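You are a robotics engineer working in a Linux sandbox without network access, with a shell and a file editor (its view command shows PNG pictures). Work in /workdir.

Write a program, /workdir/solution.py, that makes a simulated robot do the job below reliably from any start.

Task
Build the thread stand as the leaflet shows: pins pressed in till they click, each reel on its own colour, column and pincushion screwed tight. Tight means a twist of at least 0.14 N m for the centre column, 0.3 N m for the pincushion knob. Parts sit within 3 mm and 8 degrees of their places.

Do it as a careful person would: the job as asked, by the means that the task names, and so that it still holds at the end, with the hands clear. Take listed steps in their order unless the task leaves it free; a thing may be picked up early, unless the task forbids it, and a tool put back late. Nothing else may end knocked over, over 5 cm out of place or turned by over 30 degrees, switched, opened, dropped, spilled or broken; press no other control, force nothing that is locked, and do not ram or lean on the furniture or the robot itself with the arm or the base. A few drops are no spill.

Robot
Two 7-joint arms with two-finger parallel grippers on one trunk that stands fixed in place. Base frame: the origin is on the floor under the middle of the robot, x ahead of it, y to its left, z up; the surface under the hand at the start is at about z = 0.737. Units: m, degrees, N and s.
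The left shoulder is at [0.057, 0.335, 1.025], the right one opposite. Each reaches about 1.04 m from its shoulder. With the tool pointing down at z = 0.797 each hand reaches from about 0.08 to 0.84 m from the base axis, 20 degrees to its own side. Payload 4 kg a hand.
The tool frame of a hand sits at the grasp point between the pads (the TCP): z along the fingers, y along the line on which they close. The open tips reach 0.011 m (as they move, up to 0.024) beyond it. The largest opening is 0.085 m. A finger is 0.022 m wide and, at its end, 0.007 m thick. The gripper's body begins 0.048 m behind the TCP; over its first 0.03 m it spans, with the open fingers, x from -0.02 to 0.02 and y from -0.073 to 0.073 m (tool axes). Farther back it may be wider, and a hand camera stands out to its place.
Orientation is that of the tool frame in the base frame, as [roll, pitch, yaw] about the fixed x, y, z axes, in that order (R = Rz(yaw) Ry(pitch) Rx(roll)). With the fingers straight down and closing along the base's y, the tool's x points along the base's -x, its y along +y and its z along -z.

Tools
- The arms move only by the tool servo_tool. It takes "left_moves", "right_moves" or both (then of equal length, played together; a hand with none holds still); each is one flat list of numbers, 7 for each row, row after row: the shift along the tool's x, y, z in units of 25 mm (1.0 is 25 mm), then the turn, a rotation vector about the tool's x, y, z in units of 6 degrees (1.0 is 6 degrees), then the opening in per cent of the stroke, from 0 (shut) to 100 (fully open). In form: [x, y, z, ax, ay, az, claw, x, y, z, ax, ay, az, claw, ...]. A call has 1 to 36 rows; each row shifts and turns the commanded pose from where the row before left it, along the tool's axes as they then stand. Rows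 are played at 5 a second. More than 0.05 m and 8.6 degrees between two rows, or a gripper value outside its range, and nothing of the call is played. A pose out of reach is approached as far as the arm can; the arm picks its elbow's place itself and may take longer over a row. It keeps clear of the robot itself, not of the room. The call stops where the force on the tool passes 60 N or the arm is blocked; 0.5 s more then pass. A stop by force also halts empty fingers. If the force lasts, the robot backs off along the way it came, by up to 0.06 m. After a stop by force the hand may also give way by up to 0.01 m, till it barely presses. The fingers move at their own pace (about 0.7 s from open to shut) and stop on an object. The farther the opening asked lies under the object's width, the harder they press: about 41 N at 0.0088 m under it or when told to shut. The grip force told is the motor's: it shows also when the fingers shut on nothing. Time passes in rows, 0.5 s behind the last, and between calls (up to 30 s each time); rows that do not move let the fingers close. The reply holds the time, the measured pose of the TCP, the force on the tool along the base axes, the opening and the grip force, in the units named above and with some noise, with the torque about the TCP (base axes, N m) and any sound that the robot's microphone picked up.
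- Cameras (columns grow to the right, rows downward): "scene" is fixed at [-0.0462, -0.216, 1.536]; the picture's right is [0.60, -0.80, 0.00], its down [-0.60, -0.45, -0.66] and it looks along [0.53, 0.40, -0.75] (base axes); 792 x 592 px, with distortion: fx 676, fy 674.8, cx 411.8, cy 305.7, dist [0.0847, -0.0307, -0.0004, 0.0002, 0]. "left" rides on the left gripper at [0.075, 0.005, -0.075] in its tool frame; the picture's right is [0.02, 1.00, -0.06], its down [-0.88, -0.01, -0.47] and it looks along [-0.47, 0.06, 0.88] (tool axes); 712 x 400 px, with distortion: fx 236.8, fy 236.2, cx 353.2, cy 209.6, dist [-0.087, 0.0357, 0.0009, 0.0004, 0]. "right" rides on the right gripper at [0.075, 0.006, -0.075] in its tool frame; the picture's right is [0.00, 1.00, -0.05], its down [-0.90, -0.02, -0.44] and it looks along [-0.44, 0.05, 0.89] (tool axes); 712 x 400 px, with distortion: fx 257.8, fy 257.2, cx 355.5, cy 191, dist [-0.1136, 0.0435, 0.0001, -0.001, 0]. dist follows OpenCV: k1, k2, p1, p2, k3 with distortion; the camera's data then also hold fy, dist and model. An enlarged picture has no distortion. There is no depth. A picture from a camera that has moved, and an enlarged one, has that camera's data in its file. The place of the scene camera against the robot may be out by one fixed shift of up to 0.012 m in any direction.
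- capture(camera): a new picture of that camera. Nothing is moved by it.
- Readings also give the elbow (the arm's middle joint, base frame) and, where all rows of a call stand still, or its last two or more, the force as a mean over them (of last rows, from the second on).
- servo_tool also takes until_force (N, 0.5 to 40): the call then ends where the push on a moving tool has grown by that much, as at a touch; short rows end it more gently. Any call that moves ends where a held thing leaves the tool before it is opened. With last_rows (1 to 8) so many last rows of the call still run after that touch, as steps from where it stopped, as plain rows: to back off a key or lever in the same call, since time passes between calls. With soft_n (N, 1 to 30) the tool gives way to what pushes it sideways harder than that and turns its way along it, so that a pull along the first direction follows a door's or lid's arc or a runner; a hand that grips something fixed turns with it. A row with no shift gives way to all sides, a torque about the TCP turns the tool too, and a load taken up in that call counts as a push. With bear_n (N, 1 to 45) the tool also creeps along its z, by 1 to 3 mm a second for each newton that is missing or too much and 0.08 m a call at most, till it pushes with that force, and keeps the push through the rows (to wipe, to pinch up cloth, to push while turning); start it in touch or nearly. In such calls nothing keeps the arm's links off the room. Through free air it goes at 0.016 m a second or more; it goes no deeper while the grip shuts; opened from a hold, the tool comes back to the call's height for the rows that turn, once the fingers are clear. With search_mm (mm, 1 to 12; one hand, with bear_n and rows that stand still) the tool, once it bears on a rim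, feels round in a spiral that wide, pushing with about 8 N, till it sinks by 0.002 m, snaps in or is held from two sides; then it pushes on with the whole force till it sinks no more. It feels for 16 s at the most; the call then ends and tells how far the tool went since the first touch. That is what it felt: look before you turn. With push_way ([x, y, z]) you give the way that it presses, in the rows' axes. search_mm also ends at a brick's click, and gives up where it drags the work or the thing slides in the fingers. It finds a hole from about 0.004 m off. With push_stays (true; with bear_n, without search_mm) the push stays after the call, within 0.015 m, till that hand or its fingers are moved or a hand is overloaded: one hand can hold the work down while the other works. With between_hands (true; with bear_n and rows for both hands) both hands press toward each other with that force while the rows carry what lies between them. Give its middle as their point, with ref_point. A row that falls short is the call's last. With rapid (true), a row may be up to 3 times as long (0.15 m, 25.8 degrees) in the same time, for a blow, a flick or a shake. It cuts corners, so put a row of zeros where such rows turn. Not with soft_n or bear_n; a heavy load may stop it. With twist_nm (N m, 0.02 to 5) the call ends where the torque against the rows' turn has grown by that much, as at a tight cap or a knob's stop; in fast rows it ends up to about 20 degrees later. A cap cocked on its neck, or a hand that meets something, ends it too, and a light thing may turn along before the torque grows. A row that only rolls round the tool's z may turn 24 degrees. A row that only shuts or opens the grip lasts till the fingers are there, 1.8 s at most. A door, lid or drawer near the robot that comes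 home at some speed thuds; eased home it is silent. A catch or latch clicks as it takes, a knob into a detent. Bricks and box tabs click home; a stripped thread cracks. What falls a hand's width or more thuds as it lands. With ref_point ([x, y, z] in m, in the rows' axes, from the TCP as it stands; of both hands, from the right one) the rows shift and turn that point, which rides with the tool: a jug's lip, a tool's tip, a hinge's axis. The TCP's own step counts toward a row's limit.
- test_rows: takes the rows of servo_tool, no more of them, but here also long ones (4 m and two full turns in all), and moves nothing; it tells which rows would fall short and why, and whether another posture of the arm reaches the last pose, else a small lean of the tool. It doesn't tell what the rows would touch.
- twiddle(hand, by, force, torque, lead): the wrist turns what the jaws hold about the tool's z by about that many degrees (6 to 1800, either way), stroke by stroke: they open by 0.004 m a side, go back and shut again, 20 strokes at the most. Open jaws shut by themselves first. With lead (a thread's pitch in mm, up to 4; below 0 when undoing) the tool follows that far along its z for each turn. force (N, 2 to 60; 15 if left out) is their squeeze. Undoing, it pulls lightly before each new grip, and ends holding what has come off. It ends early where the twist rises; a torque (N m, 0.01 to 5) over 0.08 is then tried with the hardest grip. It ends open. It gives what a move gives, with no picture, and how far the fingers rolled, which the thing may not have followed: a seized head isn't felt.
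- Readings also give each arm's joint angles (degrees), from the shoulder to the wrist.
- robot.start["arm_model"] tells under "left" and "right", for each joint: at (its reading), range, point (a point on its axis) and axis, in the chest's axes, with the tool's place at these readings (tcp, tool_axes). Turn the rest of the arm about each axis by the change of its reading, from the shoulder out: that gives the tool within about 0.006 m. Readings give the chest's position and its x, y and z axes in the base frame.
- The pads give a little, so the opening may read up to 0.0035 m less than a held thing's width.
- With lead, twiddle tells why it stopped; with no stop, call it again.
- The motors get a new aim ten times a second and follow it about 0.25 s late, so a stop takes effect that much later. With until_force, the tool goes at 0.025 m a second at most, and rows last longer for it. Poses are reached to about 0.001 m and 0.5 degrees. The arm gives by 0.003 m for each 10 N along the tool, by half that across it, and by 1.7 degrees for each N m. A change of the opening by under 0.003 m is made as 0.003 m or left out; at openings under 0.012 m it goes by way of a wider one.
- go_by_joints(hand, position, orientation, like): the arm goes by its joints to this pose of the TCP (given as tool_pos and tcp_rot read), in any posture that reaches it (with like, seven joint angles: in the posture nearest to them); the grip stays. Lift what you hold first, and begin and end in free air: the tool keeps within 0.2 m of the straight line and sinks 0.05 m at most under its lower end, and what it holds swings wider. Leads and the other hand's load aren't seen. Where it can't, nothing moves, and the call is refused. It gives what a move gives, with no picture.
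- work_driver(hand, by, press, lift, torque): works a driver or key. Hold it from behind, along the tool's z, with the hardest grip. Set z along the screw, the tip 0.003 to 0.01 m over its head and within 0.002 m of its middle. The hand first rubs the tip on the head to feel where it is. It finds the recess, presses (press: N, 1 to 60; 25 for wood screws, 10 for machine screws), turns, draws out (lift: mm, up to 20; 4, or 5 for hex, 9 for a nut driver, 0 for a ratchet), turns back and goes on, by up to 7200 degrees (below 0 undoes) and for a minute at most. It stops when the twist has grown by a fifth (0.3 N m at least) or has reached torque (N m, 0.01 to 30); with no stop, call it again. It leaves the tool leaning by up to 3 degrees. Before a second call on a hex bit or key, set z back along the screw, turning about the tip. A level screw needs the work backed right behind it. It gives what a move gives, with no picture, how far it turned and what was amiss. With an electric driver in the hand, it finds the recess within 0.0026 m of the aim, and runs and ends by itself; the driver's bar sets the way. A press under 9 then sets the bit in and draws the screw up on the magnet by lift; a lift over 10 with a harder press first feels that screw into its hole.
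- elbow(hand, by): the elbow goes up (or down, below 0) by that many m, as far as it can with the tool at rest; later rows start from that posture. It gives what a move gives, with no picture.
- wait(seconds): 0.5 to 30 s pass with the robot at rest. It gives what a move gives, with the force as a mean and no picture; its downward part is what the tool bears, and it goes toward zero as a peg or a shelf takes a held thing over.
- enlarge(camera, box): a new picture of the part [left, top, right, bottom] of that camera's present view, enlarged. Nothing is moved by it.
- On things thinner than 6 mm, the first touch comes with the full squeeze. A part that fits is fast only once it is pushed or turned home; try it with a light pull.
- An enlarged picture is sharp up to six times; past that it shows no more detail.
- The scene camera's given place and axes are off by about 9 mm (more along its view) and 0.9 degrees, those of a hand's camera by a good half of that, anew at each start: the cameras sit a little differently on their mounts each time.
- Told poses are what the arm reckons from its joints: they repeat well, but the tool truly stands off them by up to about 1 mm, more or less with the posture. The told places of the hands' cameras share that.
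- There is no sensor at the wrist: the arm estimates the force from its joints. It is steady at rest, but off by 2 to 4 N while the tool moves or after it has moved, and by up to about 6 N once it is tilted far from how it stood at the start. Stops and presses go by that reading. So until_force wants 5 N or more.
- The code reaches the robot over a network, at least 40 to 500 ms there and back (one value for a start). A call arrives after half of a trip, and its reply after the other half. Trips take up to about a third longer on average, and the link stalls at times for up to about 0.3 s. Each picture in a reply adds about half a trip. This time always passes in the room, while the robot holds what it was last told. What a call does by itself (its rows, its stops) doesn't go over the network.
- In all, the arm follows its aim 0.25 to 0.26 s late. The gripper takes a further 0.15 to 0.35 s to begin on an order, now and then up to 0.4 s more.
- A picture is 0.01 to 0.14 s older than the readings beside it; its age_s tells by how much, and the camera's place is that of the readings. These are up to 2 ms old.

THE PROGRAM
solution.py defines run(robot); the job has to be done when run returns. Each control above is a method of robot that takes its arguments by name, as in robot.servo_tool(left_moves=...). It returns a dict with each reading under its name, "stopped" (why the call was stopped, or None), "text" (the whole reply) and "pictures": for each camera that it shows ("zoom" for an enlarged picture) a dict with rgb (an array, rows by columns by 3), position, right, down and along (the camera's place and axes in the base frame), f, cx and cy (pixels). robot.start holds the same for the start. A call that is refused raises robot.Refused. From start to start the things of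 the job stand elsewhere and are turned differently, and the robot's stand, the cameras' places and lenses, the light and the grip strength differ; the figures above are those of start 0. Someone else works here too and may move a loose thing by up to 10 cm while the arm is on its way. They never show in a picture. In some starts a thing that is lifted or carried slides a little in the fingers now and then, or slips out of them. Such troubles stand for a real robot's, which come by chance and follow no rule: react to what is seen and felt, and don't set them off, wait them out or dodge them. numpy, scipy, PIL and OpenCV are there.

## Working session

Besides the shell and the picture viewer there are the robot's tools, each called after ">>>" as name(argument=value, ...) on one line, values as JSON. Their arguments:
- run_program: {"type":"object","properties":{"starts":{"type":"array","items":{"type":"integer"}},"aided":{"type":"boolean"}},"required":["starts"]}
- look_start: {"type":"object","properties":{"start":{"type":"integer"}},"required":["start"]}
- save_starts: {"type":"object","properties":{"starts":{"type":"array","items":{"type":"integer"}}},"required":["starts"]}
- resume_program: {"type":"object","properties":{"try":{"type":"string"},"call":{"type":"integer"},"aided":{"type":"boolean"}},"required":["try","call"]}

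Start 0 reads:
time: 0.0
left_tool_pos: [0.494, 0.3063, 1.007]
left_tcp_rot: [180.0, 0.0, -180.0]
left_wrist_force: [0.0, 0.0, 0.0]
left_torque: [0.0, 0.0, 0.0]
left_finger_gap: 0.0852
left_grasp_force: 0.0
left_joint angles: [-31.7, 28.1, -53.3, 89.1, 23.1, 74.5, 155.3]
left_elbow: [0.2209, 0.4378, 1.3981]
right_tool_pos: [0.5339, -0.1008, 0.9984]
right_tcp_rot: [179.9, 0.1, 180.0]
right_wrist_force: [0.0, 0.0, 0.0]
right_torque: [0.0, 0.0, 0.0]
right_finger_gap: 0.0852
right_grasp_force: 0.1
right_joint angles: [8.4, 35.3, -32.0, 71.4, 18.3, 78.1, 140.7]
right_elbow: [0.299, -0.3009, 1.3701]
chest position: [-0.0001, 0.0, 1.0248]
chest axes: [[1.0, 0.0, 0.0], [0.0, 1.0, 0.0], [0.0, 0.0, 1.0]]
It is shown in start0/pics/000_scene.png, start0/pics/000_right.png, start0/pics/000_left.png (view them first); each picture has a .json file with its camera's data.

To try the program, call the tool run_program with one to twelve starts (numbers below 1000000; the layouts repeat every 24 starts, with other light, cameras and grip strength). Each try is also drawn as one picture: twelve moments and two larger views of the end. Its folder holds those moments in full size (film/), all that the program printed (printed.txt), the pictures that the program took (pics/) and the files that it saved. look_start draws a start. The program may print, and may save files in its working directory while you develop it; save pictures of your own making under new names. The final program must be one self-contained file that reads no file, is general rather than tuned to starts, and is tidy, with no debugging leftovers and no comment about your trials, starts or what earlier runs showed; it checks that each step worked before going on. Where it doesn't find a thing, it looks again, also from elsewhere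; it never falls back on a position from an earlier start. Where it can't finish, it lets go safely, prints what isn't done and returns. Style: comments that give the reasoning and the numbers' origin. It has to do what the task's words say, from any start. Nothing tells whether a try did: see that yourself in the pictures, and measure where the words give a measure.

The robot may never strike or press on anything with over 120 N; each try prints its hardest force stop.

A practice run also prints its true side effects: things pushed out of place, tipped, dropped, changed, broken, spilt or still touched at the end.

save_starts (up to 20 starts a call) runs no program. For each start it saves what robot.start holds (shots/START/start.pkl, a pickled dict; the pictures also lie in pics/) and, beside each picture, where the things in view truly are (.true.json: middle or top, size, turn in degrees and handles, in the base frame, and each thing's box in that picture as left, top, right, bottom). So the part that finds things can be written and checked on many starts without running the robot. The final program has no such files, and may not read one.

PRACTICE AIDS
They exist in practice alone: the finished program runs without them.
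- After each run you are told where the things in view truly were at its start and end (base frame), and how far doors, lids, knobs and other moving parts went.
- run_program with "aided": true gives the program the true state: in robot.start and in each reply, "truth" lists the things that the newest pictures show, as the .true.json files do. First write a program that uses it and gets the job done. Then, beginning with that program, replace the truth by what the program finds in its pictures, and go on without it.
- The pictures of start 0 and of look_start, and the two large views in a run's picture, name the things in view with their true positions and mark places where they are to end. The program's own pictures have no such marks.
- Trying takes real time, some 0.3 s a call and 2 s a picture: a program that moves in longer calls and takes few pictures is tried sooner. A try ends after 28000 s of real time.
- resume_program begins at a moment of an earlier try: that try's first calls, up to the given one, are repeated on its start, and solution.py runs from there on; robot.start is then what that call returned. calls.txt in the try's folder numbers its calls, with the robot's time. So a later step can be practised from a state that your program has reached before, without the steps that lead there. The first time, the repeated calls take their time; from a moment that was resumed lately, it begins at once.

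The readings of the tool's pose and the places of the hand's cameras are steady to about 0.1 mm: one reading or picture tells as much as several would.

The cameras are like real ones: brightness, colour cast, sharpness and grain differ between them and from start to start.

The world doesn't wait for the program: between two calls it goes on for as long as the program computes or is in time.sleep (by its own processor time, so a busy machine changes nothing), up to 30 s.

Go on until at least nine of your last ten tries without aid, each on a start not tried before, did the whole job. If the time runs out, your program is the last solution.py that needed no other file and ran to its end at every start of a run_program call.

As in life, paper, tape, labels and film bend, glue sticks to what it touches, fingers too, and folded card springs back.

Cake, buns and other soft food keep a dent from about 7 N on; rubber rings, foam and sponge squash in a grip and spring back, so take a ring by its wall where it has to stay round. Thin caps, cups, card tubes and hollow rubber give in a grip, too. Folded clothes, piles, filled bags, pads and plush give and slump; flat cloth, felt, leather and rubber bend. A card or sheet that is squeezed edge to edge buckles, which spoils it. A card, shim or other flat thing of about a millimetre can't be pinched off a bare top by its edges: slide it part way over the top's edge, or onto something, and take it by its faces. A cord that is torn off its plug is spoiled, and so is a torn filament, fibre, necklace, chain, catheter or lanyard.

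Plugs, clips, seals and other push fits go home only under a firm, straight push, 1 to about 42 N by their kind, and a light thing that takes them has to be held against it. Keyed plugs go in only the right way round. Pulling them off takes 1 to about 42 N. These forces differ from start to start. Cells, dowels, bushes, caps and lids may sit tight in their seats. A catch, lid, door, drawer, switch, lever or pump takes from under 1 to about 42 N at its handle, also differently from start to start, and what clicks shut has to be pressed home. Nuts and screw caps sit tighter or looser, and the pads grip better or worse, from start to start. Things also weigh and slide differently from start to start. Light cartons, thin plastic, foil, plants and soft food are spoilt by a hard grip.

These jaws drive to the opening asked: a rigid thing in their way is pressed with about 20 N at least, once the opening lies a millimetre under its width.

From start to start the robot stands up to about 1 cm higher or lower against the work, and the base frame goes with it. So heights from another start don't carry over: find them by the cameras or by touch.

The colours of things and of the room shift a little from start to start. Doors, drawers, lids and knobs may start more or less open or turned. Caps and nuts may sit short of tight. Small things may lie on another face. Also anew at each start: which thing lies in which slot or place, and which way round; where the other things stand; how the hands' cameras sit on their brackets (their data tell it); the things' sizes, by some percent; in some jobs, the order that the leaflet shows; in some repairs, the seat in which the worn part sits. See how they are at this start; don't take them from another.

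```bash
cd /workdir; ls -laR . | head -50; cat start0/pics/*.json; nproc; free -g; python3 -c "import cv2, scipy, numpy; print(cv2.__version__, scipy.__version__, numpy.__version__)"; pip list 2>/dev/null
```

```text
.:
total 16
drwxr-xr-x  4 agent agent 4096 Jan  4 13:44 .
drwxr-xr-x 22 root  root  4096 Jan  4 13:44 ..
drwxr-xr-x  2 agent agent 4096 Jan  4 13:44 pics
drwxr-xr-x  3 agent agent 4096 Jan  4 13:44 start0

./pics:
total 8
drwxr-xr-x 2 agent agent 4096 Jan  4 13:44 .
drwxr-xr-x 4 agent agent 4096 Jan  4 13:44 ..

./start0:
total 12
drwxr-xr-x 3 agent agent 4096 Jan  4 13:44 .
drwxr-xr-x 4 agent agent 4096 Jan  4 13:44 ..
drwxr-xr-x 2 agent agent 4096 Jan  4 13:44 pics

./start0/pics:
total 1400
drwxr-xr-x 2 agent agent   4096 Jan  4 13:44 .
drwxr-xr-x 3 agent agent   4096 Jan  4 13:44 ..
-rw-r--r-- 1 agent agent    273 Jan  1  1970 000_left.json
-rw-r--r-- 1 agent agent 346637 Jan  1  1970 000_left.png
-rw-r--r-- 1 agent agent    277 Jan  1  1970 000_right.json
-rw-r--r-- 1 agent agent 405548 Jan  1  1970 000_right.png
-rw-r--r-- 1 agent agent    276 Jan  1  1970 000_scene.json
-rw-r--r-- 1 agent agent 651438 Jan  1  1970 000_scene.png
{"position": [0.4204, 0.3116, 1.0831], "right": [-0.0167, 0.9979, 0.0626], "down": [0.8804, -0.015, 0.4739], "along": [0.4739, 0.063, -0.8783], "f": 236.8, "cx": 353.2, "cy": 209.6, "fy": 236.2, "dist": [-0.087, 0.0357, 0.0009, 0.0004, 0], "model": "radial", "age_s": 0.04}{"position": [0.4592, -0.0947, 1.0747], "right": [0.0003, 0.9984, 0.0567], "down": [0.8958, -0.0255, 0.4438], "along": [0.4445, 0.0506, -0.8944], "f": 257.8, "cx": 355.5, "cy": 191.0, "fy": 257.2, "dist": [-0.1136, 0.0435, 0.0001, -0.001, 0], "model": "radial", "age_s": 0.038}{"position": [-0.0462, -0.216, 1.536], "right": [0.6027, -0.798, 0.0], "down": [-0.5965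, -0.4505, -0.6643], "along": [0.5301, 0.4004, -0.7475], "f": 676.0, "cx": 411.8, "cy": 305.7, "fy": 674.8, "dist": [0.0847, -0.0307, -0.0004, 0.0002, 0], "model": "radial", "age_s": 0.034}2
               total        used        free      shared  buff/cache   available
Mem:               3           0           3           0           0           3
Swap:              0           0           0
4.12.0 1.16.1 2.3.5
```

View /workdir/start0/pics/000_scene.png

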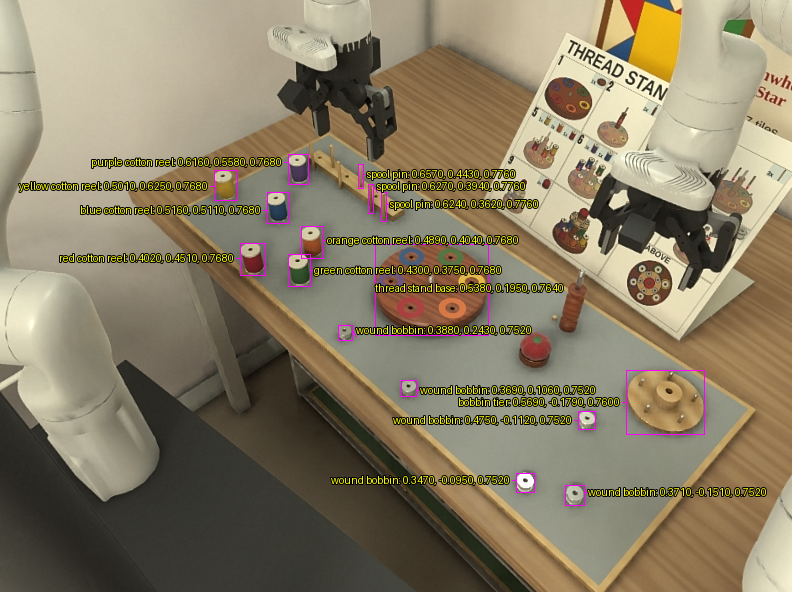

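View /workdir/start0/pics/000_right.png

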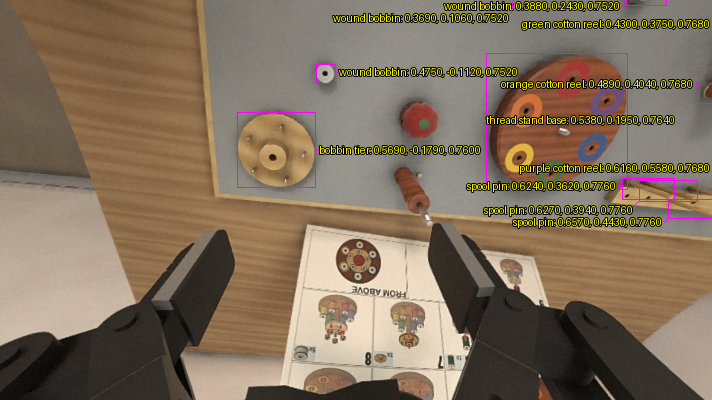

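View /workdir/start0/pics/000_left.png

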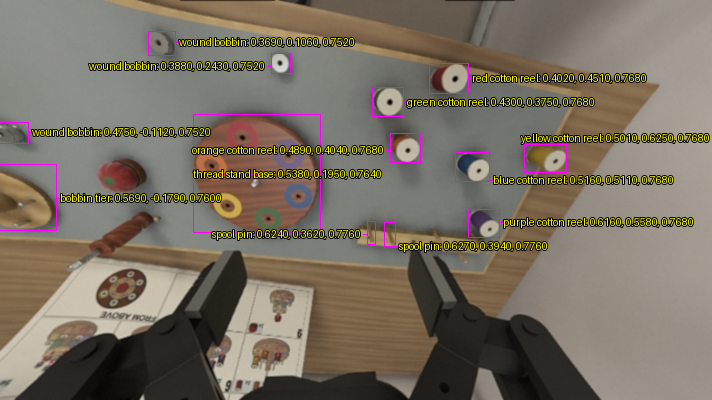

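>>> save_starts(starts=[0,1,2,3,4,5,6,7,8,9,10,11])

```text
shots/0: start.pkl, pics/000_scene.true.json, pics/000_right.true.json, pics/000_left.true.json
shots/1: start.pkl, pics/000_scene.true.json, pics/000_right.true.json, pics/000_left.true.json
shots/2: start.pkl, pics/000_scene.true.json, pics/000_right.true.json, pics/000_left.true.json
shots/3: start.pkl, pics/000_scene.true.json, pics/000_right.true.json, pics/000_left.true.json
shots/4: start.pkl, pics/000_scene.true.json, pics/000_right.true.json, pics/000_left.true.json
shots/5: start.pkl, pics/000_scene.true.json, pics/000_right.true.json, pics/000_left.true.json
shots/6: start.pkl, pics/000_scene.true.json, pics/000_right.true.json, pics/000_left.true.json
shots/7: start.pkl, pics/000_scene.true.json, pics/000_right.true.json, pics/000_left.true.json
shots/8: start.pkl, pics/000_scene.true.json, pics/000_right.true.json, pics/000_left.true.json
shots/9: start.pkl, pics/000_scene.true.json, pics/000_right.true.json, pics/000_left.true.json
shots/10: start.pkl, pics/000_scene.true.json, pics/000_right.true.json, pics/000_left.true.json
shots/11: start.pkl, pics/000_scene.true.json, pics/000_right.true.json, pics/000_left.true.json
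```

```bash
cd /workdir; ls -R shots | head -40; cat shots/0/pics/*scene*.true.json
```

```text
shots:
0
1
10
11
2
3
4
5
6
7
8
9

shots/0:
pics
start.pkl

shots/0/pics:
000_left.json
000_left.png
000_left.true.json
000_right.json
000_right.png
000_right.true.json
000_scene.json
000_scene.png
000_scene.true.json

shots/1:
pics
start.pkl

shots/1/pics:
000_left.json
000_left.png
000_left.true.json
000_right.json
000_right.png
000_right.true.json
{"time_s": 0.0, "things": [{"name": "thread stand base", "centre": [0.538, 0.195, 0.764], "size": [0.177, 0.177, 0.035], "yaw": -83.0, "tilt": 0, "foot_top_z": [0.746, 0.781], "box": [375, 244, 488, 335]}, {"name": "red cotton reel", "centre": [0.402, 0.451, 0.768], "size": [0.031, 0.029, 0.043], "yaw": 144.0, "tilt": 0, "foot_top_z": [0.746, 0.789], "box": [240, 243, 265, 275]}, {"name": "orange cotton reel", "centre": [0.489, 0.404, 0.768], "size": [0.031, 0.029, 0.043], "yaw": 115.0, "tilt": 0, "foot_top_z": [0.746, 0.789], "box": [301, 226, 323, 258]}, {"name": "yellow cotton reel", "centre": [0.501, 0.625, 0.768], "size": [0.031, 0.029, 0.043], "yaw": 83.0, "tilt": 0, "foot_top_z": [0.746, 0.789], "box": [214, 170, 237, 200]}, {"name": "green cotton reel", "centre": [0.43, 0.375, 0.768], "size": [0.031, 0.029, 0.043], "yaw": 128.0, "tilt": 0, "foot_top_z": [0.746, 0.789], "box": [288, 254, 310, 286]}, {"name": "blue cotton reel", "centre": [0.516, 0.511, 0.768], "size": [0.031, 0.029, 0.043], "yaw": -165.0, "tilt": 0, "foot_top_z": [0.746, 0.789], "box": [267, 192, 289, 223]}, {"name": "purple cotton reel", "centre": [0.616, 0.558, 0.768], "size": [0.031, 0.029, 0.043], "yaw": -11.0, "tilt": 0, "foot_top_z": [0.746, 0.789], "box": [288, 154, 308, 184]}, {"name": "wound bobbin", "centre": [0.388, 0.243, 0.752], "size": [0.021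, 0.021, 0.011], "yaw": 49.0, "tilt": 0, "foot_top_z": [0.746, 0.757], "box": [338, 325, 352, 340]}, {"name": "wound bobbin", "centre": [0.371, -0.151, 0.752], "size": [0.021, 0.021, 0.011], "yaw": 22.0, "tilt": 0, "foot_top_z": [0.746, 0.757], "box": [565, 485, 584, 505]}, {"name": "wound bobbin", "centre": [0.369, 0.106, 0.752], "size": [0.021, 0.021, 0.011], "yaw": -87.0, "tilt": 0, "foot_top_z": [0.746, 0.757], "box": [401, 380, 416, 396]}, {"name": "wound bobbin", "centre": [0.475, -0.112, 0.752], "size": [0.021, 0.021, 0.011], "yaw": 75.0, "tilt": 0, "foot_top_z": [0.746, 0.757], "box": [578, 411, 595, 429]}, {"name": "wound bobbin", "centre": [0.347, -0.095, 0.752], "size": [0.021, 0.021, 0.011], "yaw": -36.0, "tilt": 0, "foot_top_z": [0.746, 0.757], "box": [516, 473, 534, 492]}, {"name": "bobbin tier", "centre": [0.569, -0.179, 0.76], "size": [0.098, 0.094, 0.028], "yaw": 107.0, "tilt": 0, "foot_top_z": [0.746, 0.773], "box": [626, 370, 704, 434]}, {"name": "spool pin", "centre": [0.624, 0.362, 0.776], "size": [0.006, 0.006, 0.061], "yaw": 114.0, "tilt": 0, "foot_top_z": [0.746, 0.807], "box": [381, 192, 386, 221]}, {"name": "spool pin", "centre": [0.627, 0.394, 0.776], "size": [0.006, 0.006, 0.061], "yaw": -19.0, "tilt": 0, "foot_top_z": [0.746, 0.807], "box": [368, 184, 373, 213]}, {"name": "spool pin", "centre": [0.657, 0.443, 0.776], "size": [0.006, 0.006, 0.061], "yaw": 81.0, "tilt": 0, "foot_top_z": [0.746, 0.807], "box": [358, 164, 363, 188]}]}
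```

>>> save_starts(starts=[12,13,14,15,16,17,18,19,20,21,22,23])

```text
shots/12: start.pkl, pics/000_scene.true.json, pics/000_right.true.json, pics/000_left.true.json
shots/13: start.pkl, pics/000_scene.true.json, pics/000_right.true.json, pics/000_left.true.json
shots/14: start.pkl, pics/000_scene.true.json, pics/000_right.true.json, pics/000_left.true.json
shots/15: start.pkl, pics/000_scene.true.json, pics/000_right.true.json, pics/000_left.true.json
shots/16: start.pkl, pics/000_scene.true.json, pics/000_right.true.json, pics/000_left.true.json
shots/17: start.pkl, pics/000_scene.true.json, pics/000_right.true.json, pics/000_left.true.json
shots/18: start.pkl, pics/000_scene.true.json, pics/000_right.true.json, pics/000_left.true.json
shots/19: start.pkl, pics/000_scene.true.json, pics/000_right.true.json, pics/000_left.true.json
shots/20: start.pkl, pics/000_scene.true.json, pics/000_right.true.json, pics/000_left.true.json
shots/21: start.pkl, pics/000_scene.true.json, pics/000_right.true.json, pics/000_left.true.json
shots/22: start.pkl, pics/000_scene.true.json, pics/000_right.true.json, pics/000_left.true.json
shots/23: start.pkl, pics/000_scene.true.json, pics/000_right.true.json, pics/000_left.true.json
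```

```bash
cd /workdir; mkdir -p v; python3 -c "
import cv2, numpy as np, pickle, json
for k in range(2):
    ims=[cv2.imread(f'shots/{i}/pics/000_scene.png') for i in range(k*6,k*6+6)]
    cv2.imwrite(f'v/m{k}.png', np.vstack([np.hstack(ims[:2]),np.hstack(ims[2:4]),np.hstack(ims[4:])]))
s=pickle.load(open('shots/0/start.pkl','rb'))
for k,v in s.items():
    if k!='pictures': print(k,v)
print({k:{a:b for a,b in v.items() if a!='rgb'} for k,v in s['pictures'].items()})
"
```

```text
stopped None
text time: 0.0
left_tool_pos: [0.494, 0.3063, 1.007]
left_tcp_rot: [180.0, 0.0, -180.0]
left_wrist_force: [0.0, 0.0, 0.0]
left_torque: [0.0, 0.0, 0.0]
left_finger_gap: 0.0852
left_grasp_force: 0.0
left_joint angles: [-31.7, 28.1, -53.3, 89.1, 23.1, 74.5, 155.3]
left_elbow: [0.2209, 0.4378, 1.3981]
right_tool_pos: [0.5339, -0.1008, 0.9984]
right_tcp_rot: [179.9, 0.1, 180.0]
right_wrist_force: [0.0, 0.0, 0.0]
right_torque: [0.0, 0.0, 0.0]
right_finger_gap: 0.0852
right_grasp_force: 0.1
right_joint angles: [8.4, 35.3, -32.0, 71.4, 18.3, 78.1, 140.7]
right_elbow: [0.299, -0.3009, 1.3701]
chest position: [-0.0001, 0.0, 1.0248]
chest axes: [[1.0, 0.0, 0.0], [0.0, 1.0, 0.0], [0.0, 0.0, 1.0]]
time 0.0
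left_tool_pos [0.494, 0.3063, 1.007]
left_tcp_rot [180.0, 0.0, -180.0]
left_wrist_force [0.0, 0.0, 0.0]
left_torque [0.0, 0.0, 0.0]
left_finger_gap 0.0852
left_grasp_force 0.0
left_joint angles [-31.7, 28.1, -53.3, 89.1, 23.1, 74.5, 155.3]
left_elbow [0.2209, 0.4378, 1.3981]
right_tool_pos [0.5339, -0.1008, 0.9984]
right_tcp_rot [179.9, 0.1, 180.0]
right_wrist_force [0.0, 0.0, 0.0]
right_torque [0.0, 0.0, 0.0]
right_finger_gap 0.0852
right_grasp_force 0.1
right_joint angles [8.4, 35.3, -32.0, 71.4, 18.3, 78.1, 140.7]
right_elbow [0.299, -0.3009, 1.3701]
chest position [-0.0001, 0.0, 1.0248]
chest axes [[1.0, 0.0, 0.0], [0.0, 1.0, 0.0], [0.0, 0.0, 1.0]]
arm_model {'left': {'at': [-31.68, 28.09, -53.33, 89.13, 23.1, 74.47, 155.34], 'range': [[-175.0, 175.0], [-126.0, 126.0], [-175.0, 175.0], [2.0, 145.0], [-175.0, 175.0], [-117.0, 117.0], [-175.0, 175.0]], 'point': [[0.06, 0.33, -0.1284], [0.0572, 0.3346, 0.0], [0.1381, 0.392, 0.1856], [0.2206, 0.4384, 0.3736], [0.4012, 0.349, 0.3202], [0.4939, 0.3063, 0.2918], [0.4939, 0.3062, 0.1244]], 'axis': [[0.0, 0.0, -1.0], [-0.5251, 0.851, 0.0], [0.4007, 0.2472, 0.8822], [0.2885, 0.8799, -0.3776], [0.8756, -0.402, -0.2678], [0.4174, 0.9087, 0.0005], [0.0001, 0.0005, -1.0]], 'slides': [False, False, False, False, False, False, False], 'tcp': [0.4939, 0.3063, -0.0177], 'tool_axes': [[-1.0, 0.0002, -0.0001], [0.0002, 1.0, 0.0005], [0.0001, 0.0005, -1.0]]}, 'right': {'at': [8.38, 35.31, -32.02, 71.35, 18.27, 78.14, 140.7], 'range': [[-175.0, 175.0], [-126.0, 126.0], [-175.0, 175.0], [2.0, 145.0], [-175.0, 175.0], [-117.0, 117.0], [-175.0, 175.0]], 'point': [[0.06, -0.33, -0.1284], [0.0608, -0.3353, 0.0], [0.182, -0.3239, 0.1717], [0.2988, -0.3012, 0.3453], [0.4533, -0.1671, 0.3048], [0.5335, -0.1014, 0.2833], [0.5337, -0.1011, 0.1158]],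 'axis': [[0.0, 0.0, 1.0], [-0.1458, 0.9893, 0.0], [-0.5719, -0.0843, -0.816], [-0.5517, 0.7757, 0.3065], [-0.7581, -0.6196, 0.2035], [-0.6329, 0.7743, -0.0004], [-0.0019, -0.0011, 1.0]], 'slides': [False, False, False, False, False, False, False], 'tcp': [0.534, -0.1009, -0.0262], 'tool_axes': [[-1.0, 0.0006, -0.0019], [0.0006, 1.0, 0.0011], [0.0019, 0.0011, -1.0]]}}
{'scene': {'position': array([-0.0462, -0.216 ,  1.536 ]), 'right': array([ 0.6027, -0.798 ,  0.    ]), 'down': array([-0.5965, -0.4505, -0.6643]), 'along': array([ 0.5301,  0.4004, -0.7475]), 'f': 676.0, 'cx': 411.8, 'cy': 305.7, 'fy': 674.8, 'dist': array([ 0.0847, -0.0307, -0.0004,  0.0002,  0.    ]), 'model': 'radial', 'age_s': 0.034}, 'right': {'position': array([ 0.4592, -0.0947,  1.0747]), 'right': array([3.000e-04, 9.984e-01, 5.670e-02]), 'down': array([ 0.8958, -0.0255,  0.4438]), 'along': array([ 0.4445,  0.0506, -0.8944]), 'f': 257.8, 'cx': 355.5, 'cy': 191.0, 'fy': 257.2, 'dist': array([-1.136e-01,  4.350e-02,  1.000e-04, -1.000e-03,  0.000e+00]), 'model': 'radial', 'age_s': 0.038}, 'left': {'position': array([0.4204, 0.3116, 1.0831]), 'right': array([-0.0167,  0.9979,  0.0626]), 'down': array([ 0.8804, -0.015 ,  0.4739]), 'along': array([ 0.4739,  0.063 , -0.8783]), 'f': 236.8, 'cx': 353.2, 'cy': 209.6, 'fy': 236.2, 'dist': array([-0.087 ,  0.0357,  0.0009,  0.0004,  0.    ]), 'model': 'radial', 'age_s': 0.04}}
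```

View /workdir/v/m0.png

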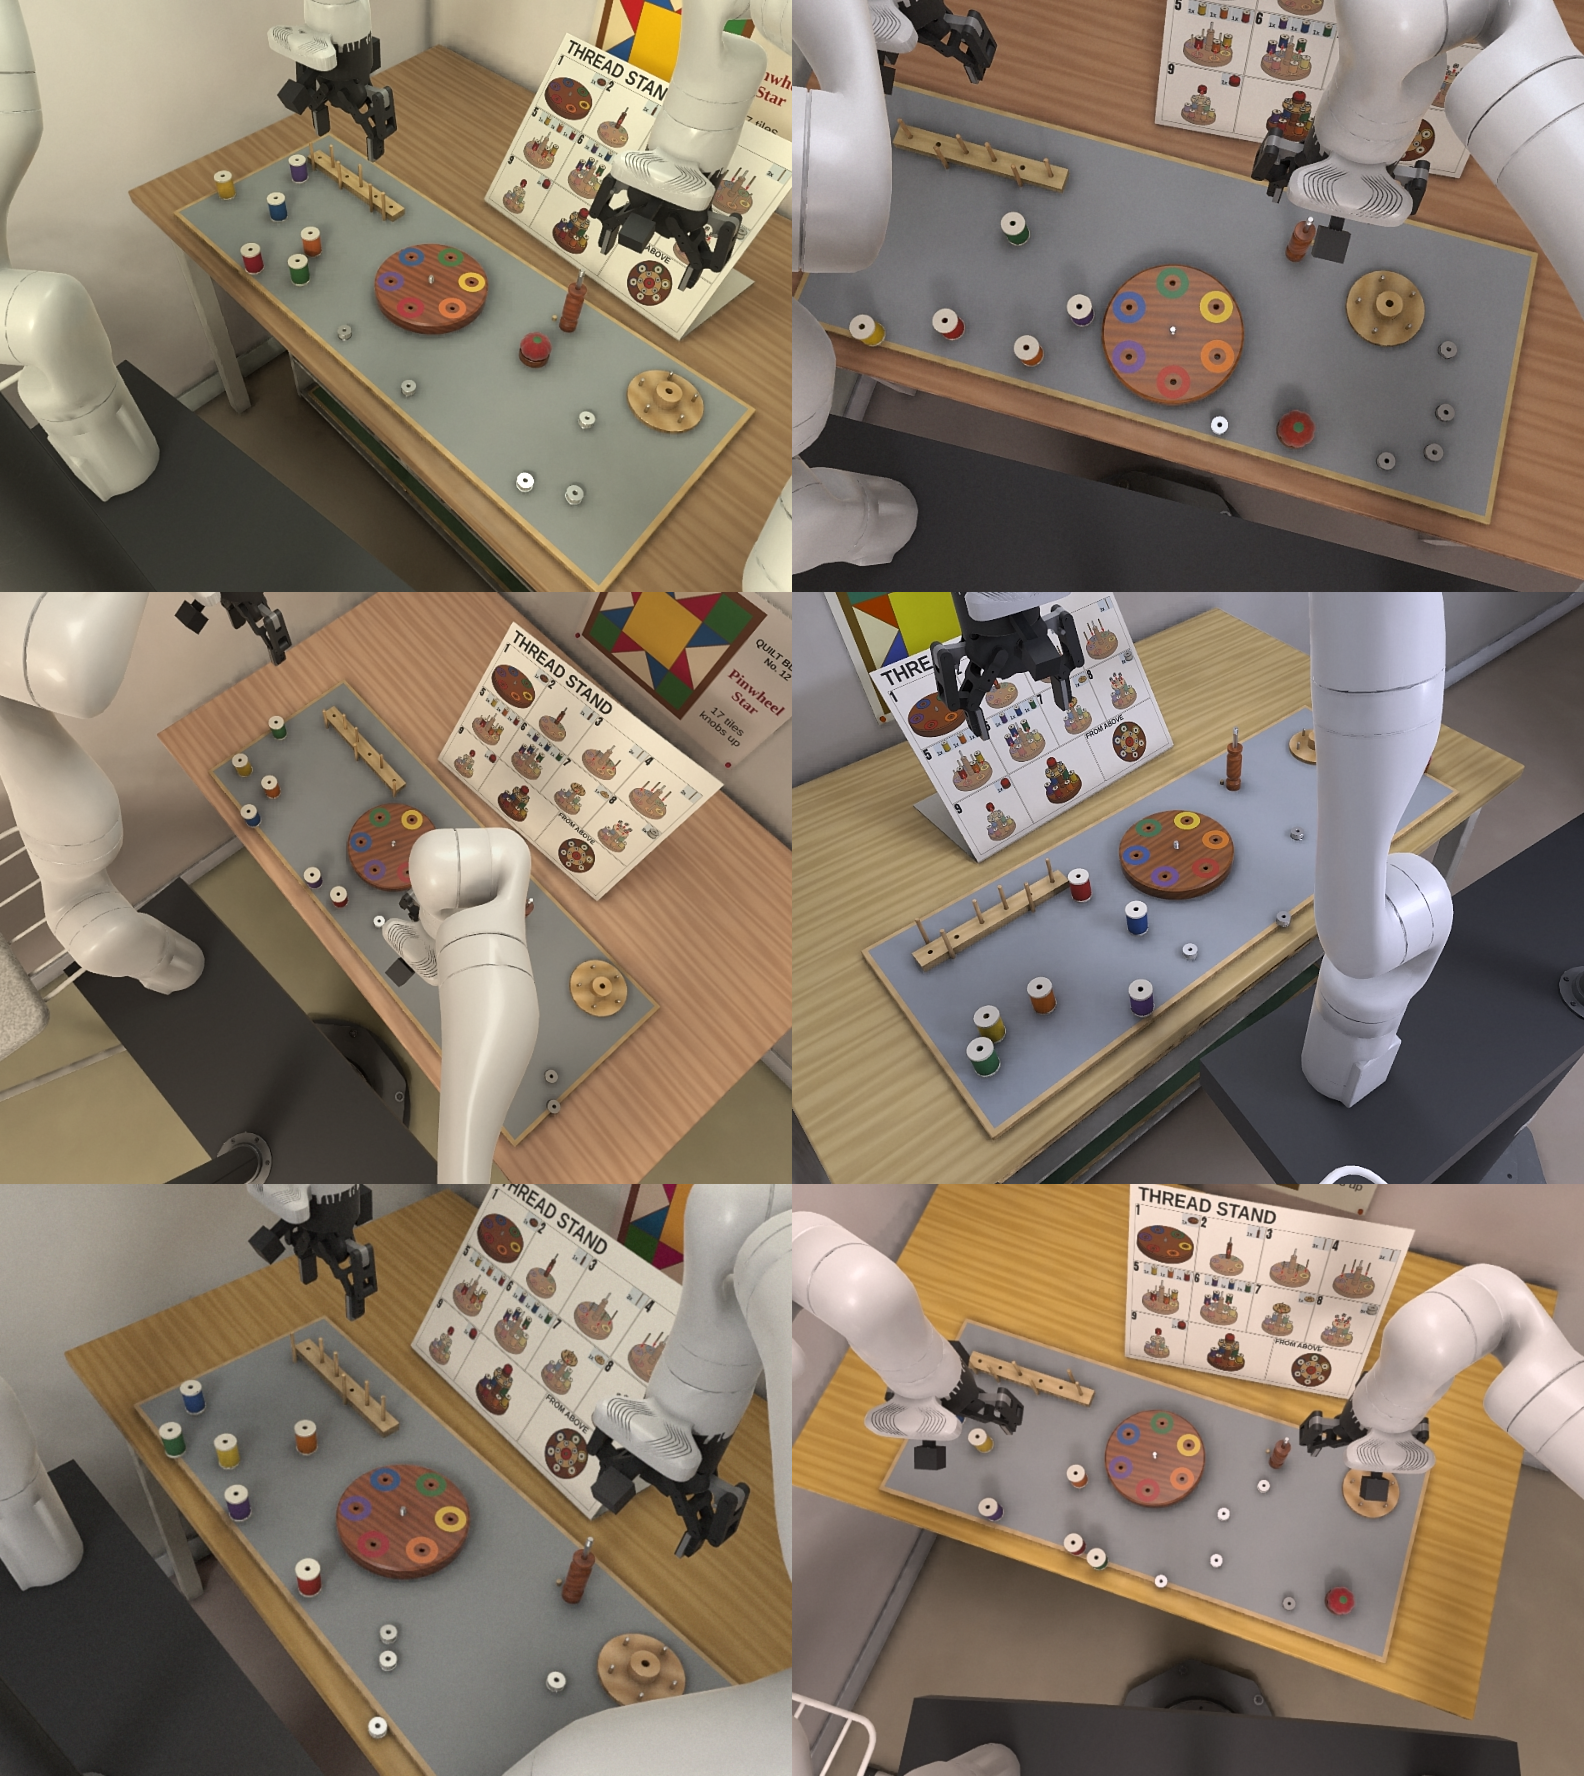

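```bash
cd /workdir; cat > solution.py <<'E'
import cv2, numpy as np
def run(robot):
    print(robot.start.get('truth'))
    boxes=[(330,0,630,220),(330,20,440,100),(410,20,520,110),(480,30,630,130),(325,70,435,150),(400,90,510,170),(480,100,600,190),(325,120,435,200),(400,130,510,210),(470,140,580,220),(300,215,430,335),(450,235,530,295),(510,385,590,445),(170,150,310,240)]
    for i,b in enumerate(boxes):
        r=robot.enlarge(camera='scene',box=list(b))
        print(r['text'], {k:v for k,v in r['pictures']['zoom'].items() if k!='rgb'}, r['pictures']['zoom']['rgb'].shape)
E
python3 - <<'E'
import json
for i in range(24):
    seen={}
    for c in ('scene','left','right'):
        for t in json.load(open(f'/workdir/shots/{i}/pics/000_{c}.true.json'))['things']:
            seen[(t['name'],tuple(t['centre']))]=t
    print('--',i)
    import collections
    g=collections.defaultdict(list)
    for k,t in seen.items(): g[t['name'].replace('red ','').replace('orange ','').replace('yellow ','').replace('green ','').replace('blue ','').replace('purple ','')].append(t)
    for n,l in g.items(): print(' ',n,len(l),l[0]['size'],l[0]['foot_top_z'],set(t['tilt'] for t in l), (l[0]['centre'],l[0]['yaw']) if len(l)==1 else '') if (i<4 or n=='thread stand base') else None
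E
```

```text
-- 0
  thread stand base 1 [0.177, 0.177, 0.035] [0.746, 0.781] {0} ([0.538, 0.195, 0.764], -83.0)
  cotton reel 6 [0.031, 0.029, 0.043] [0.746, 0.789] {0} 
  wound bobbin 5 [0.021, 0.021, 0.011] [0.746, 0.757] {0} 
  bobbin tier 1 [0.098, 0.094, 0.028] [0.746, 0.773] {0} ([0.569, -0.179, 0.76], 107.0)
  spool pin 3 [0.006, 0.006, 0.061] [0.746, 0.807] {0} 
-- 1
  thread stand base 1 [0.179, 0.179, 0.036] [0.742, 0.778] {0} ([0.362, 0.042, 0.76], -76.0)
  cotton reel 5 [0.031, 0.029, 0.044] [0.742, 0.786] {0} 
  wound bobbin 5 [0.021, 0.021, 0.011] [0.742, 0.754] {0} 
  bobbin tier 1 [0.099, 0.094, 0.028] [0.742, 0.77] {0} ([0.462, -0.214, 0.756], 39.0)
  spool pin 4 [0.006, 0.006, 0.062] [0.742, 0.804] {0} 
-- 2
  thread stand base 1 [0.175, 0.175, 0.035] [0.74, 0.775] {0} ([0.493, 0.222, 0.758], -19.0)
  cotton reel 6 [0.03, 0.029, 0.043] [0.74, 0.783] {0} 
  wound bobbin 5 [0.02, 0.02, 0.011] [0.74, 0.752] {0} 
  bobbin tier 1 [0.097, 0.093, 0.027] [0.74, 0.768] {0} ([0.565, -0.219, 0.754], 4.0)
  spool pin 3 [0.006, 0.006, 0.06] [0.74, 0.801] {0} 
-- 3
  thread stand base 1 [0.175, 0.175, 0.035] [0.74, 0.775] {0} ([0.462, 0.291, 0.758], -80.0)
  cotton reel 6 [0.03, 0.029, 0.043] [0.74, 0.783] {0} 
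  wound bobbin 5 [0.02, 0.02, 0.011] [0.74, 0.751] {0} 
  bobbin tier 1 [0.097, 0.092, 0.027] [0.74, 0.767] {0} ([0.543, -0.069, 0.754], 162.0)
  spool pin 3 [0.006, 0.006, 0.06] [0.74, 0.801] {0} 
-- 4
  thread stand base 1 [0.175, 0.175, 0.035] [0.757, 0.791] {0} ([0.441, 0.064, 0.774], -78.0)
-- 5
  thread stand base 1 [0.172, 0.172, 0.034] [0.752, 0.787] {0} ([0.569, 0.125, 0.769], -97.0)
-- 6
  thread stand base 1 [0.169, 0.169, 0.034] [0.755, 0.789] {0} ([0.594, 0.084, 0.772], -124.0)
-- 7
  thread stand base 1 [0.17, 0.17, 0.034] [0.749, 0.783] {0} ([0.351, -0.114, 0.766], -111.0)
-- 8
  thread stand base 1 [0.17, 0.17, 0.034] [0.75, 0.784] {0} ([0.59, 0.058, 0.767], -111.0)
-- 9
  thread stand base 1 [0.174, 0.174, 0.035] [0.758, 0.792] {0} ([0.391, 0.025, 0.775], 164.0)
-- 10
  thread stand base 1 [0.175, 0.175, 0.035] [0.755, 0.79] {0} ([0.4, -0.008, 0.773], 65.0)
-- 11
  thread stand base 1 [0.169, 0.169, 0.034] [0.746, 0.78] {0} ([0.401, 0.088, 0.763], -22.0)
-- 12
  thread stand base 1 [0.177, 0.177, 0.035] [0.749, 0.784] {0} ([0.474, -0.074, 0.766], -73.0)
-- 13
  thread stand base 1 [0.175, 0.175, 0.035] [0.75, 0.785] {0} ([0.525, 0.182, 0.767], -124.0)
-- 14
  thread stand base 1 [0.173, 0.173, 0.035] [0.743, 0.777] {0} ([0.432, -0.002, 0.76], -66.0)
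-- 15
  thread stand base 1 [0.173, 0.173, 0.035] [0.739, 0.774] {0} ([0.532, 0.171, 0.757], -92.0)
-- 16
  thread stand base 1 [0.175, 0.175, 0.035] [0.754, 0.789] {0} ([0.577, 0.198, 0.771], -90.0)
-- 17
  thread stand base 1 [0.176, 0.176, 0.035] [0.749, 0.784] {0} ([0.485, 0.149, 0.766], -5.0)
-- 18
  thread stand base 1 [0.167, 0.167, 0.033] [0.755, 0.788] {0} ([0.392, 0.075, 0.772], 73.0)
-- 19
  thread stand base 1 [0.175, 0.175, 0.035] [0.758, 0.793] {0} ([0.452, 0.05, 0.775], -92.0)
-- 20
  thread stand base 1 [0.178, 0.178, 0.036] [0.739, 0.775] {0} ([0.444, 0.102, 0.757], -93.0)
-- 21
  thread stand base 1 [0.175, 0.175, 0.035] [0.746, 0.781] {0} ([0.452, 0.032, 0.764], 97.0)
-- 22
  thread stand base 1 [0.173, 0.173, 0.035] [0.754, 0.788] {0} ([0.558, 0.137, 0.771], -41.0)
-- 23
  thread stand base 1 [0.177, 0.177, 0.035] [0.739, 0.774] {0} ([0.57, 0.031, 0.757], -103.0)
```

>>> run_program(starts=[5], aided=true)

```text
start 5: the program ran to its end; ended at 1 s after 14 calls; force stops 0; side effects: none; picture: runs/003_start5/film.png
truly, at the start (base frame, m): thread stand base middle [0.569, 0.125, 0.769], turned -97.0 degrees; red cotton reel middle [0.408, 0.242, 0.773], turned 18.0 degrees; orange cotton reel middle [0.524, 0.252, 0.773], turned 13.0 degrees; yellow cotton reel middle [0.575, 0.422, 0.773], turned -99.0 degrees; green cotton reel middle [0.387, 0.203, 0.773], turned 162.0 degrees; blue cotton reel middle [0.618, 0.478, 0.773], turned 6.0 degrees; purple cotton reel middle [0.457, 0.386, 0.773], turned 148.0 degrees; wound bobbin middle [0.36, 0.098, 0.758], turned 89.0 degrees; wound bobbin middle [0.48, 0.002, 0.758], turned 137.0 degrees; wound bobbin middle [0.339, -0.112, 0.758], turned -6.0 degrees; wound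 bobbin middle [0.4, 0.01, 0.758], turned -85.0 degrees; wound bobbin middle [0.534, -0.064, 0.758], turned -112.0 degrees; bobbin tier middle [0.541, -0.248, 0.766], turned 91.0 degrees; spool pin middle [0.677, 0.266, 0.782], turned 138.0 degrees; spool pin middle [0.7, 0.282, 0.782], turned 79.0 degrees; spool pin middle [0.677, 0.345, 0.782], turned -103.0 degrees
truly, at the end (base frame, m): thread stand base middle [0.569, 0.125, 0.769], turned -97.0 degrees; red cotton reel middle [0.408, 0.242, 0.773], turned 18.0 degrees; orange cotton reel middle [0.524, 0.252, 0.773], turned 13.0 degrees; yellow cotton reel middle [0.575, 0.422, 0.773], turned -99.0 degrees; green cotton reel middle [0.387, 0.203, 0.773], turned 162.0 degrees; blue cotton reel middle [0.618, 0.478, 0.773], turned 6.0 degrees; purple cotton reel middle [0.457, 0.386, 0.773], turned 148.0 degrees; wound bobbin middle [0.36, 0.098, 0.758], turned 89.0 degrees; wound bobbin middle [0.48, 0.002, 0.758], turned 137.0 degrees; wound bobbin middle [0.339, -0.112, 0.758], turned -6.0 degrees; wound bobbin middle [0.4, 0.01, 0.758], turned -85.0 degrees; wound bobbin middle [0.534, -0.064, 0.758], turned -112.0 degrees; bobbin tier middle [0.541, -0.248, 0.766], turned 91.0 degrees; spool pin middle [0.677, 0.266, 0.782], turned 138.0 degrees; spool pin middle [0.7, 0.282, 0.782], turned 79.0 degrees; spool pin middle [0.677, 0.345, 0.782], turned -103.0 degrees
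26, -0.0669, -0.2626]), 'along': array([ 0.2619,  0.0182, -0.9649]), 'f': 4307.5, 'cx': 6.8, 'cy': 1488.3, 'age_s': 0.087} (588, 792, 3)
6.59 times; it has an f, cx and cy of its own {'position': array([0.2341, 0.0537, 1.7783]), 'right': array([ 0.0694, -0.9976,  0.    ]), 'down': array([-0.9626, -0.0669, -0.2626]), 'along': array([ 0.2619,  0.0182, -0.9649]), 'f': 3922.4, 'cx': -512.1, 'cy': 1281.5, 'age_s': 0.11} (588, 792, 3)
7.22 times; it has an f, cx and cy of its own {'position': array([0.2341, 0.0537, 1.7783]), 'right': array([ 0.0694, -0.9976,  0.    ]), 'down': array([-0.9626, -0.0669, -0.2626]), 'along': array([ 0.2619,  0.0182, -0.9649]), 'f': 4295.0, 'cx': 546.8, 'cy': 1272.0, 'age_s': 0.077} (588, 792, 3)
7.22 times; it has an f, cx and cy of its own {'position': array([0.2341, 0.0537, 1.7783]), 'right': array([ 0.0694, -0.9976,  0.    ]), 'down': array([-0.9626, -0.0669, -0.2626]), 'along': array([ 0.2619,  0.0182, -0.9649]), 'f': 4298.1, 'cx': 7.3, 'cy': 1201.5, 'age_s': 0.11} (588, 792, 3)
7.26 times; it has an f, cx and cy of its own {'position': array([0.2341, 0.0537, 1.7783]), 'right': array([ 0.0694, -0.9976,  0.    ]), 'down': array([-0.9626, -0.0669, -0.2626]), 'along': array([ 0.2619,  0.0182, -0.9649]), 'f': 4319.9, 'cx': -498.4, 'cy': 1132.8, 'age_s': 0.077} (588, 792, 3)
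4.92 times; it has an f, cx and cy of its own {'position': array([0.2341, 0.0537, 1.7783]), 'right': array([ 0.0694, -0.9976,  0.    ]), 'down': array([-0.9626, -0.0669, -0.2626]), 'along': array([ 0.2619,  0.0182, -0.9649]), 'f': 2926.9, 'cx': 572.5, 'cy': 399.4, 'age_s': 0.1} (588, 792, 3)
9.83 times; it has an f, cx and cy of its own {'position': array([0.2341, 0.0537, 1.7783]), 'right': array([ 0.0694, -0.9976,  0.    ]), 'down': array([-0.9626, -0.0669, -0.2626]), 'along': array([ 0.2619,  0.0182, -0.9649]), 'f': 5849.9, 'cx': -476.6, 'cy': 603.1, 'age_s': 0.066} (588, 792, 3)
9.87 times; it has an f, cx and cy of its own {'position': array([0.2341, 0.0537, 1.7783]), 'right': array([ 0.0694, -0.9976,  0.    ]), 'down': array([-0.9626, -0.0669, -0.2626]), 'along': array([ 0.2619,  0.0182, -0.9649]), 'f': 5873.2, 'cx': -1063.4, 'cy': -862.0, 'age_s': 0.1} (588, 792, 3)
5.75 times; it has an f, cx and cy of its own {'position': array([0.2341, 0.0537, 1.7783]), 'right': array([ 0.0694, -0.9976,  0.    ]), 'down': array([-0.9626, -0.0669, -0.2626]), 'along': array([ 0.2619,  0.0182, -0.9649]), 'f': 3419.3, 'cx': 1311.9, 'cy': 871.9, 'age_s': 0.066} (588, 792, 3)
```

```bash
cd /workdir; ls runs/003_start5 runs/003_start5/*/; cat runs/003_start5/calls.txt; python3 -c "
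import cv2, numpy as np, glob
f=sorted(glob.glob('runs/003_start5/pics/*zoom*.png'))
print(f)
ims=[cv2.imread(x) for x in f]
ims=[cv2.resize(i,(660,490)) for i in ims]
cv2.imwrite('v/l1.png', np.vstack([np.hstack(ims[1:4]),np.hstack(ims[4:7]),np.hstack(ims[7:10])]))
ims=[cv2.imread(x) for x in f]
cv2.imwrite('v/l2.png', np.vstack([np.hstack(ims[10:12]),np.hstack(ims[12:14])]))
"
```

```text
runs/003_start5:
calls.txt
film
film.png
pics
printed.txt
solution.py

runs/003_start5/film/:
00_0s.png
01_0s.png
02_0s.png
03_0s.png
04_0s.png
05_0s.png
06_1s.png
07_1s.png
08_1s.png
09_1s.png
10_1s.png
11_1s.png

runs/003_start5/pics/:
000_left.json
000_left.png
000_right.json
000_right.png
000_scene.json
000_scene.png
001_zoom.json
001_zoom.png
002_zoom.json
002_zoom.png
003_zoom.json
003_zoom.png
004_zoom.json
004_zoom.png
005_zoom.json
005_zoom.png
006_zoom.json
006_zoom.png
007_zoom.json
007_zoom.png
008_zoom.json
008_zoom.png
009_zoom.json
009_zoom.png
010_zoom.json
010_zoom.png
011_zoom.json
011_zoom.png
012_zoom.json
012_zoom.png
013_zoom.json
013_zoom.png
014_zoom.json
014_zoom.png
1 0.1 s enlarge
2 0.2 s enlarge
3 0.3 s enlarge
4 0.4 s enlarge
5 0.5 s enlarge
6 0.6 s enlarge
7 0.7 s enlarge
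8 0.8 s enlarge
9 0.8 s enlarge
10 0.9 s enlarge
11 1.0 s enlarge
12 1.1 s enlarge
13 1.2 s enlarge
14 1.3 s enlarge
['runs/003_start5/pics/001_zoom.png', 'runs/003_start5/pics/002_zoom.png', 'runs/003_start5/pics/003_zoom.png', 'runs/003_start5/pics/004_zoom.png', 'runs/003_start5/pics/005_zoom.png', 'runs/003_start5/pics/006_zoom.png', 'runs/003_start5/pics/007_zoom.png', 'runs/003_start5/pics/008_zoom.png', 'runs/003_start5/pics/009_zoom.png', 'runs/003_start5/pics/010_zoom.png', 'runs/003_start5/pics/011_zoom.png', 'runs/003_start5/pics/012_zoom.png', 'runs/003_start5/pics/013_zoom.png', 'runs/003_start5/pics/014_zoom.png']
```

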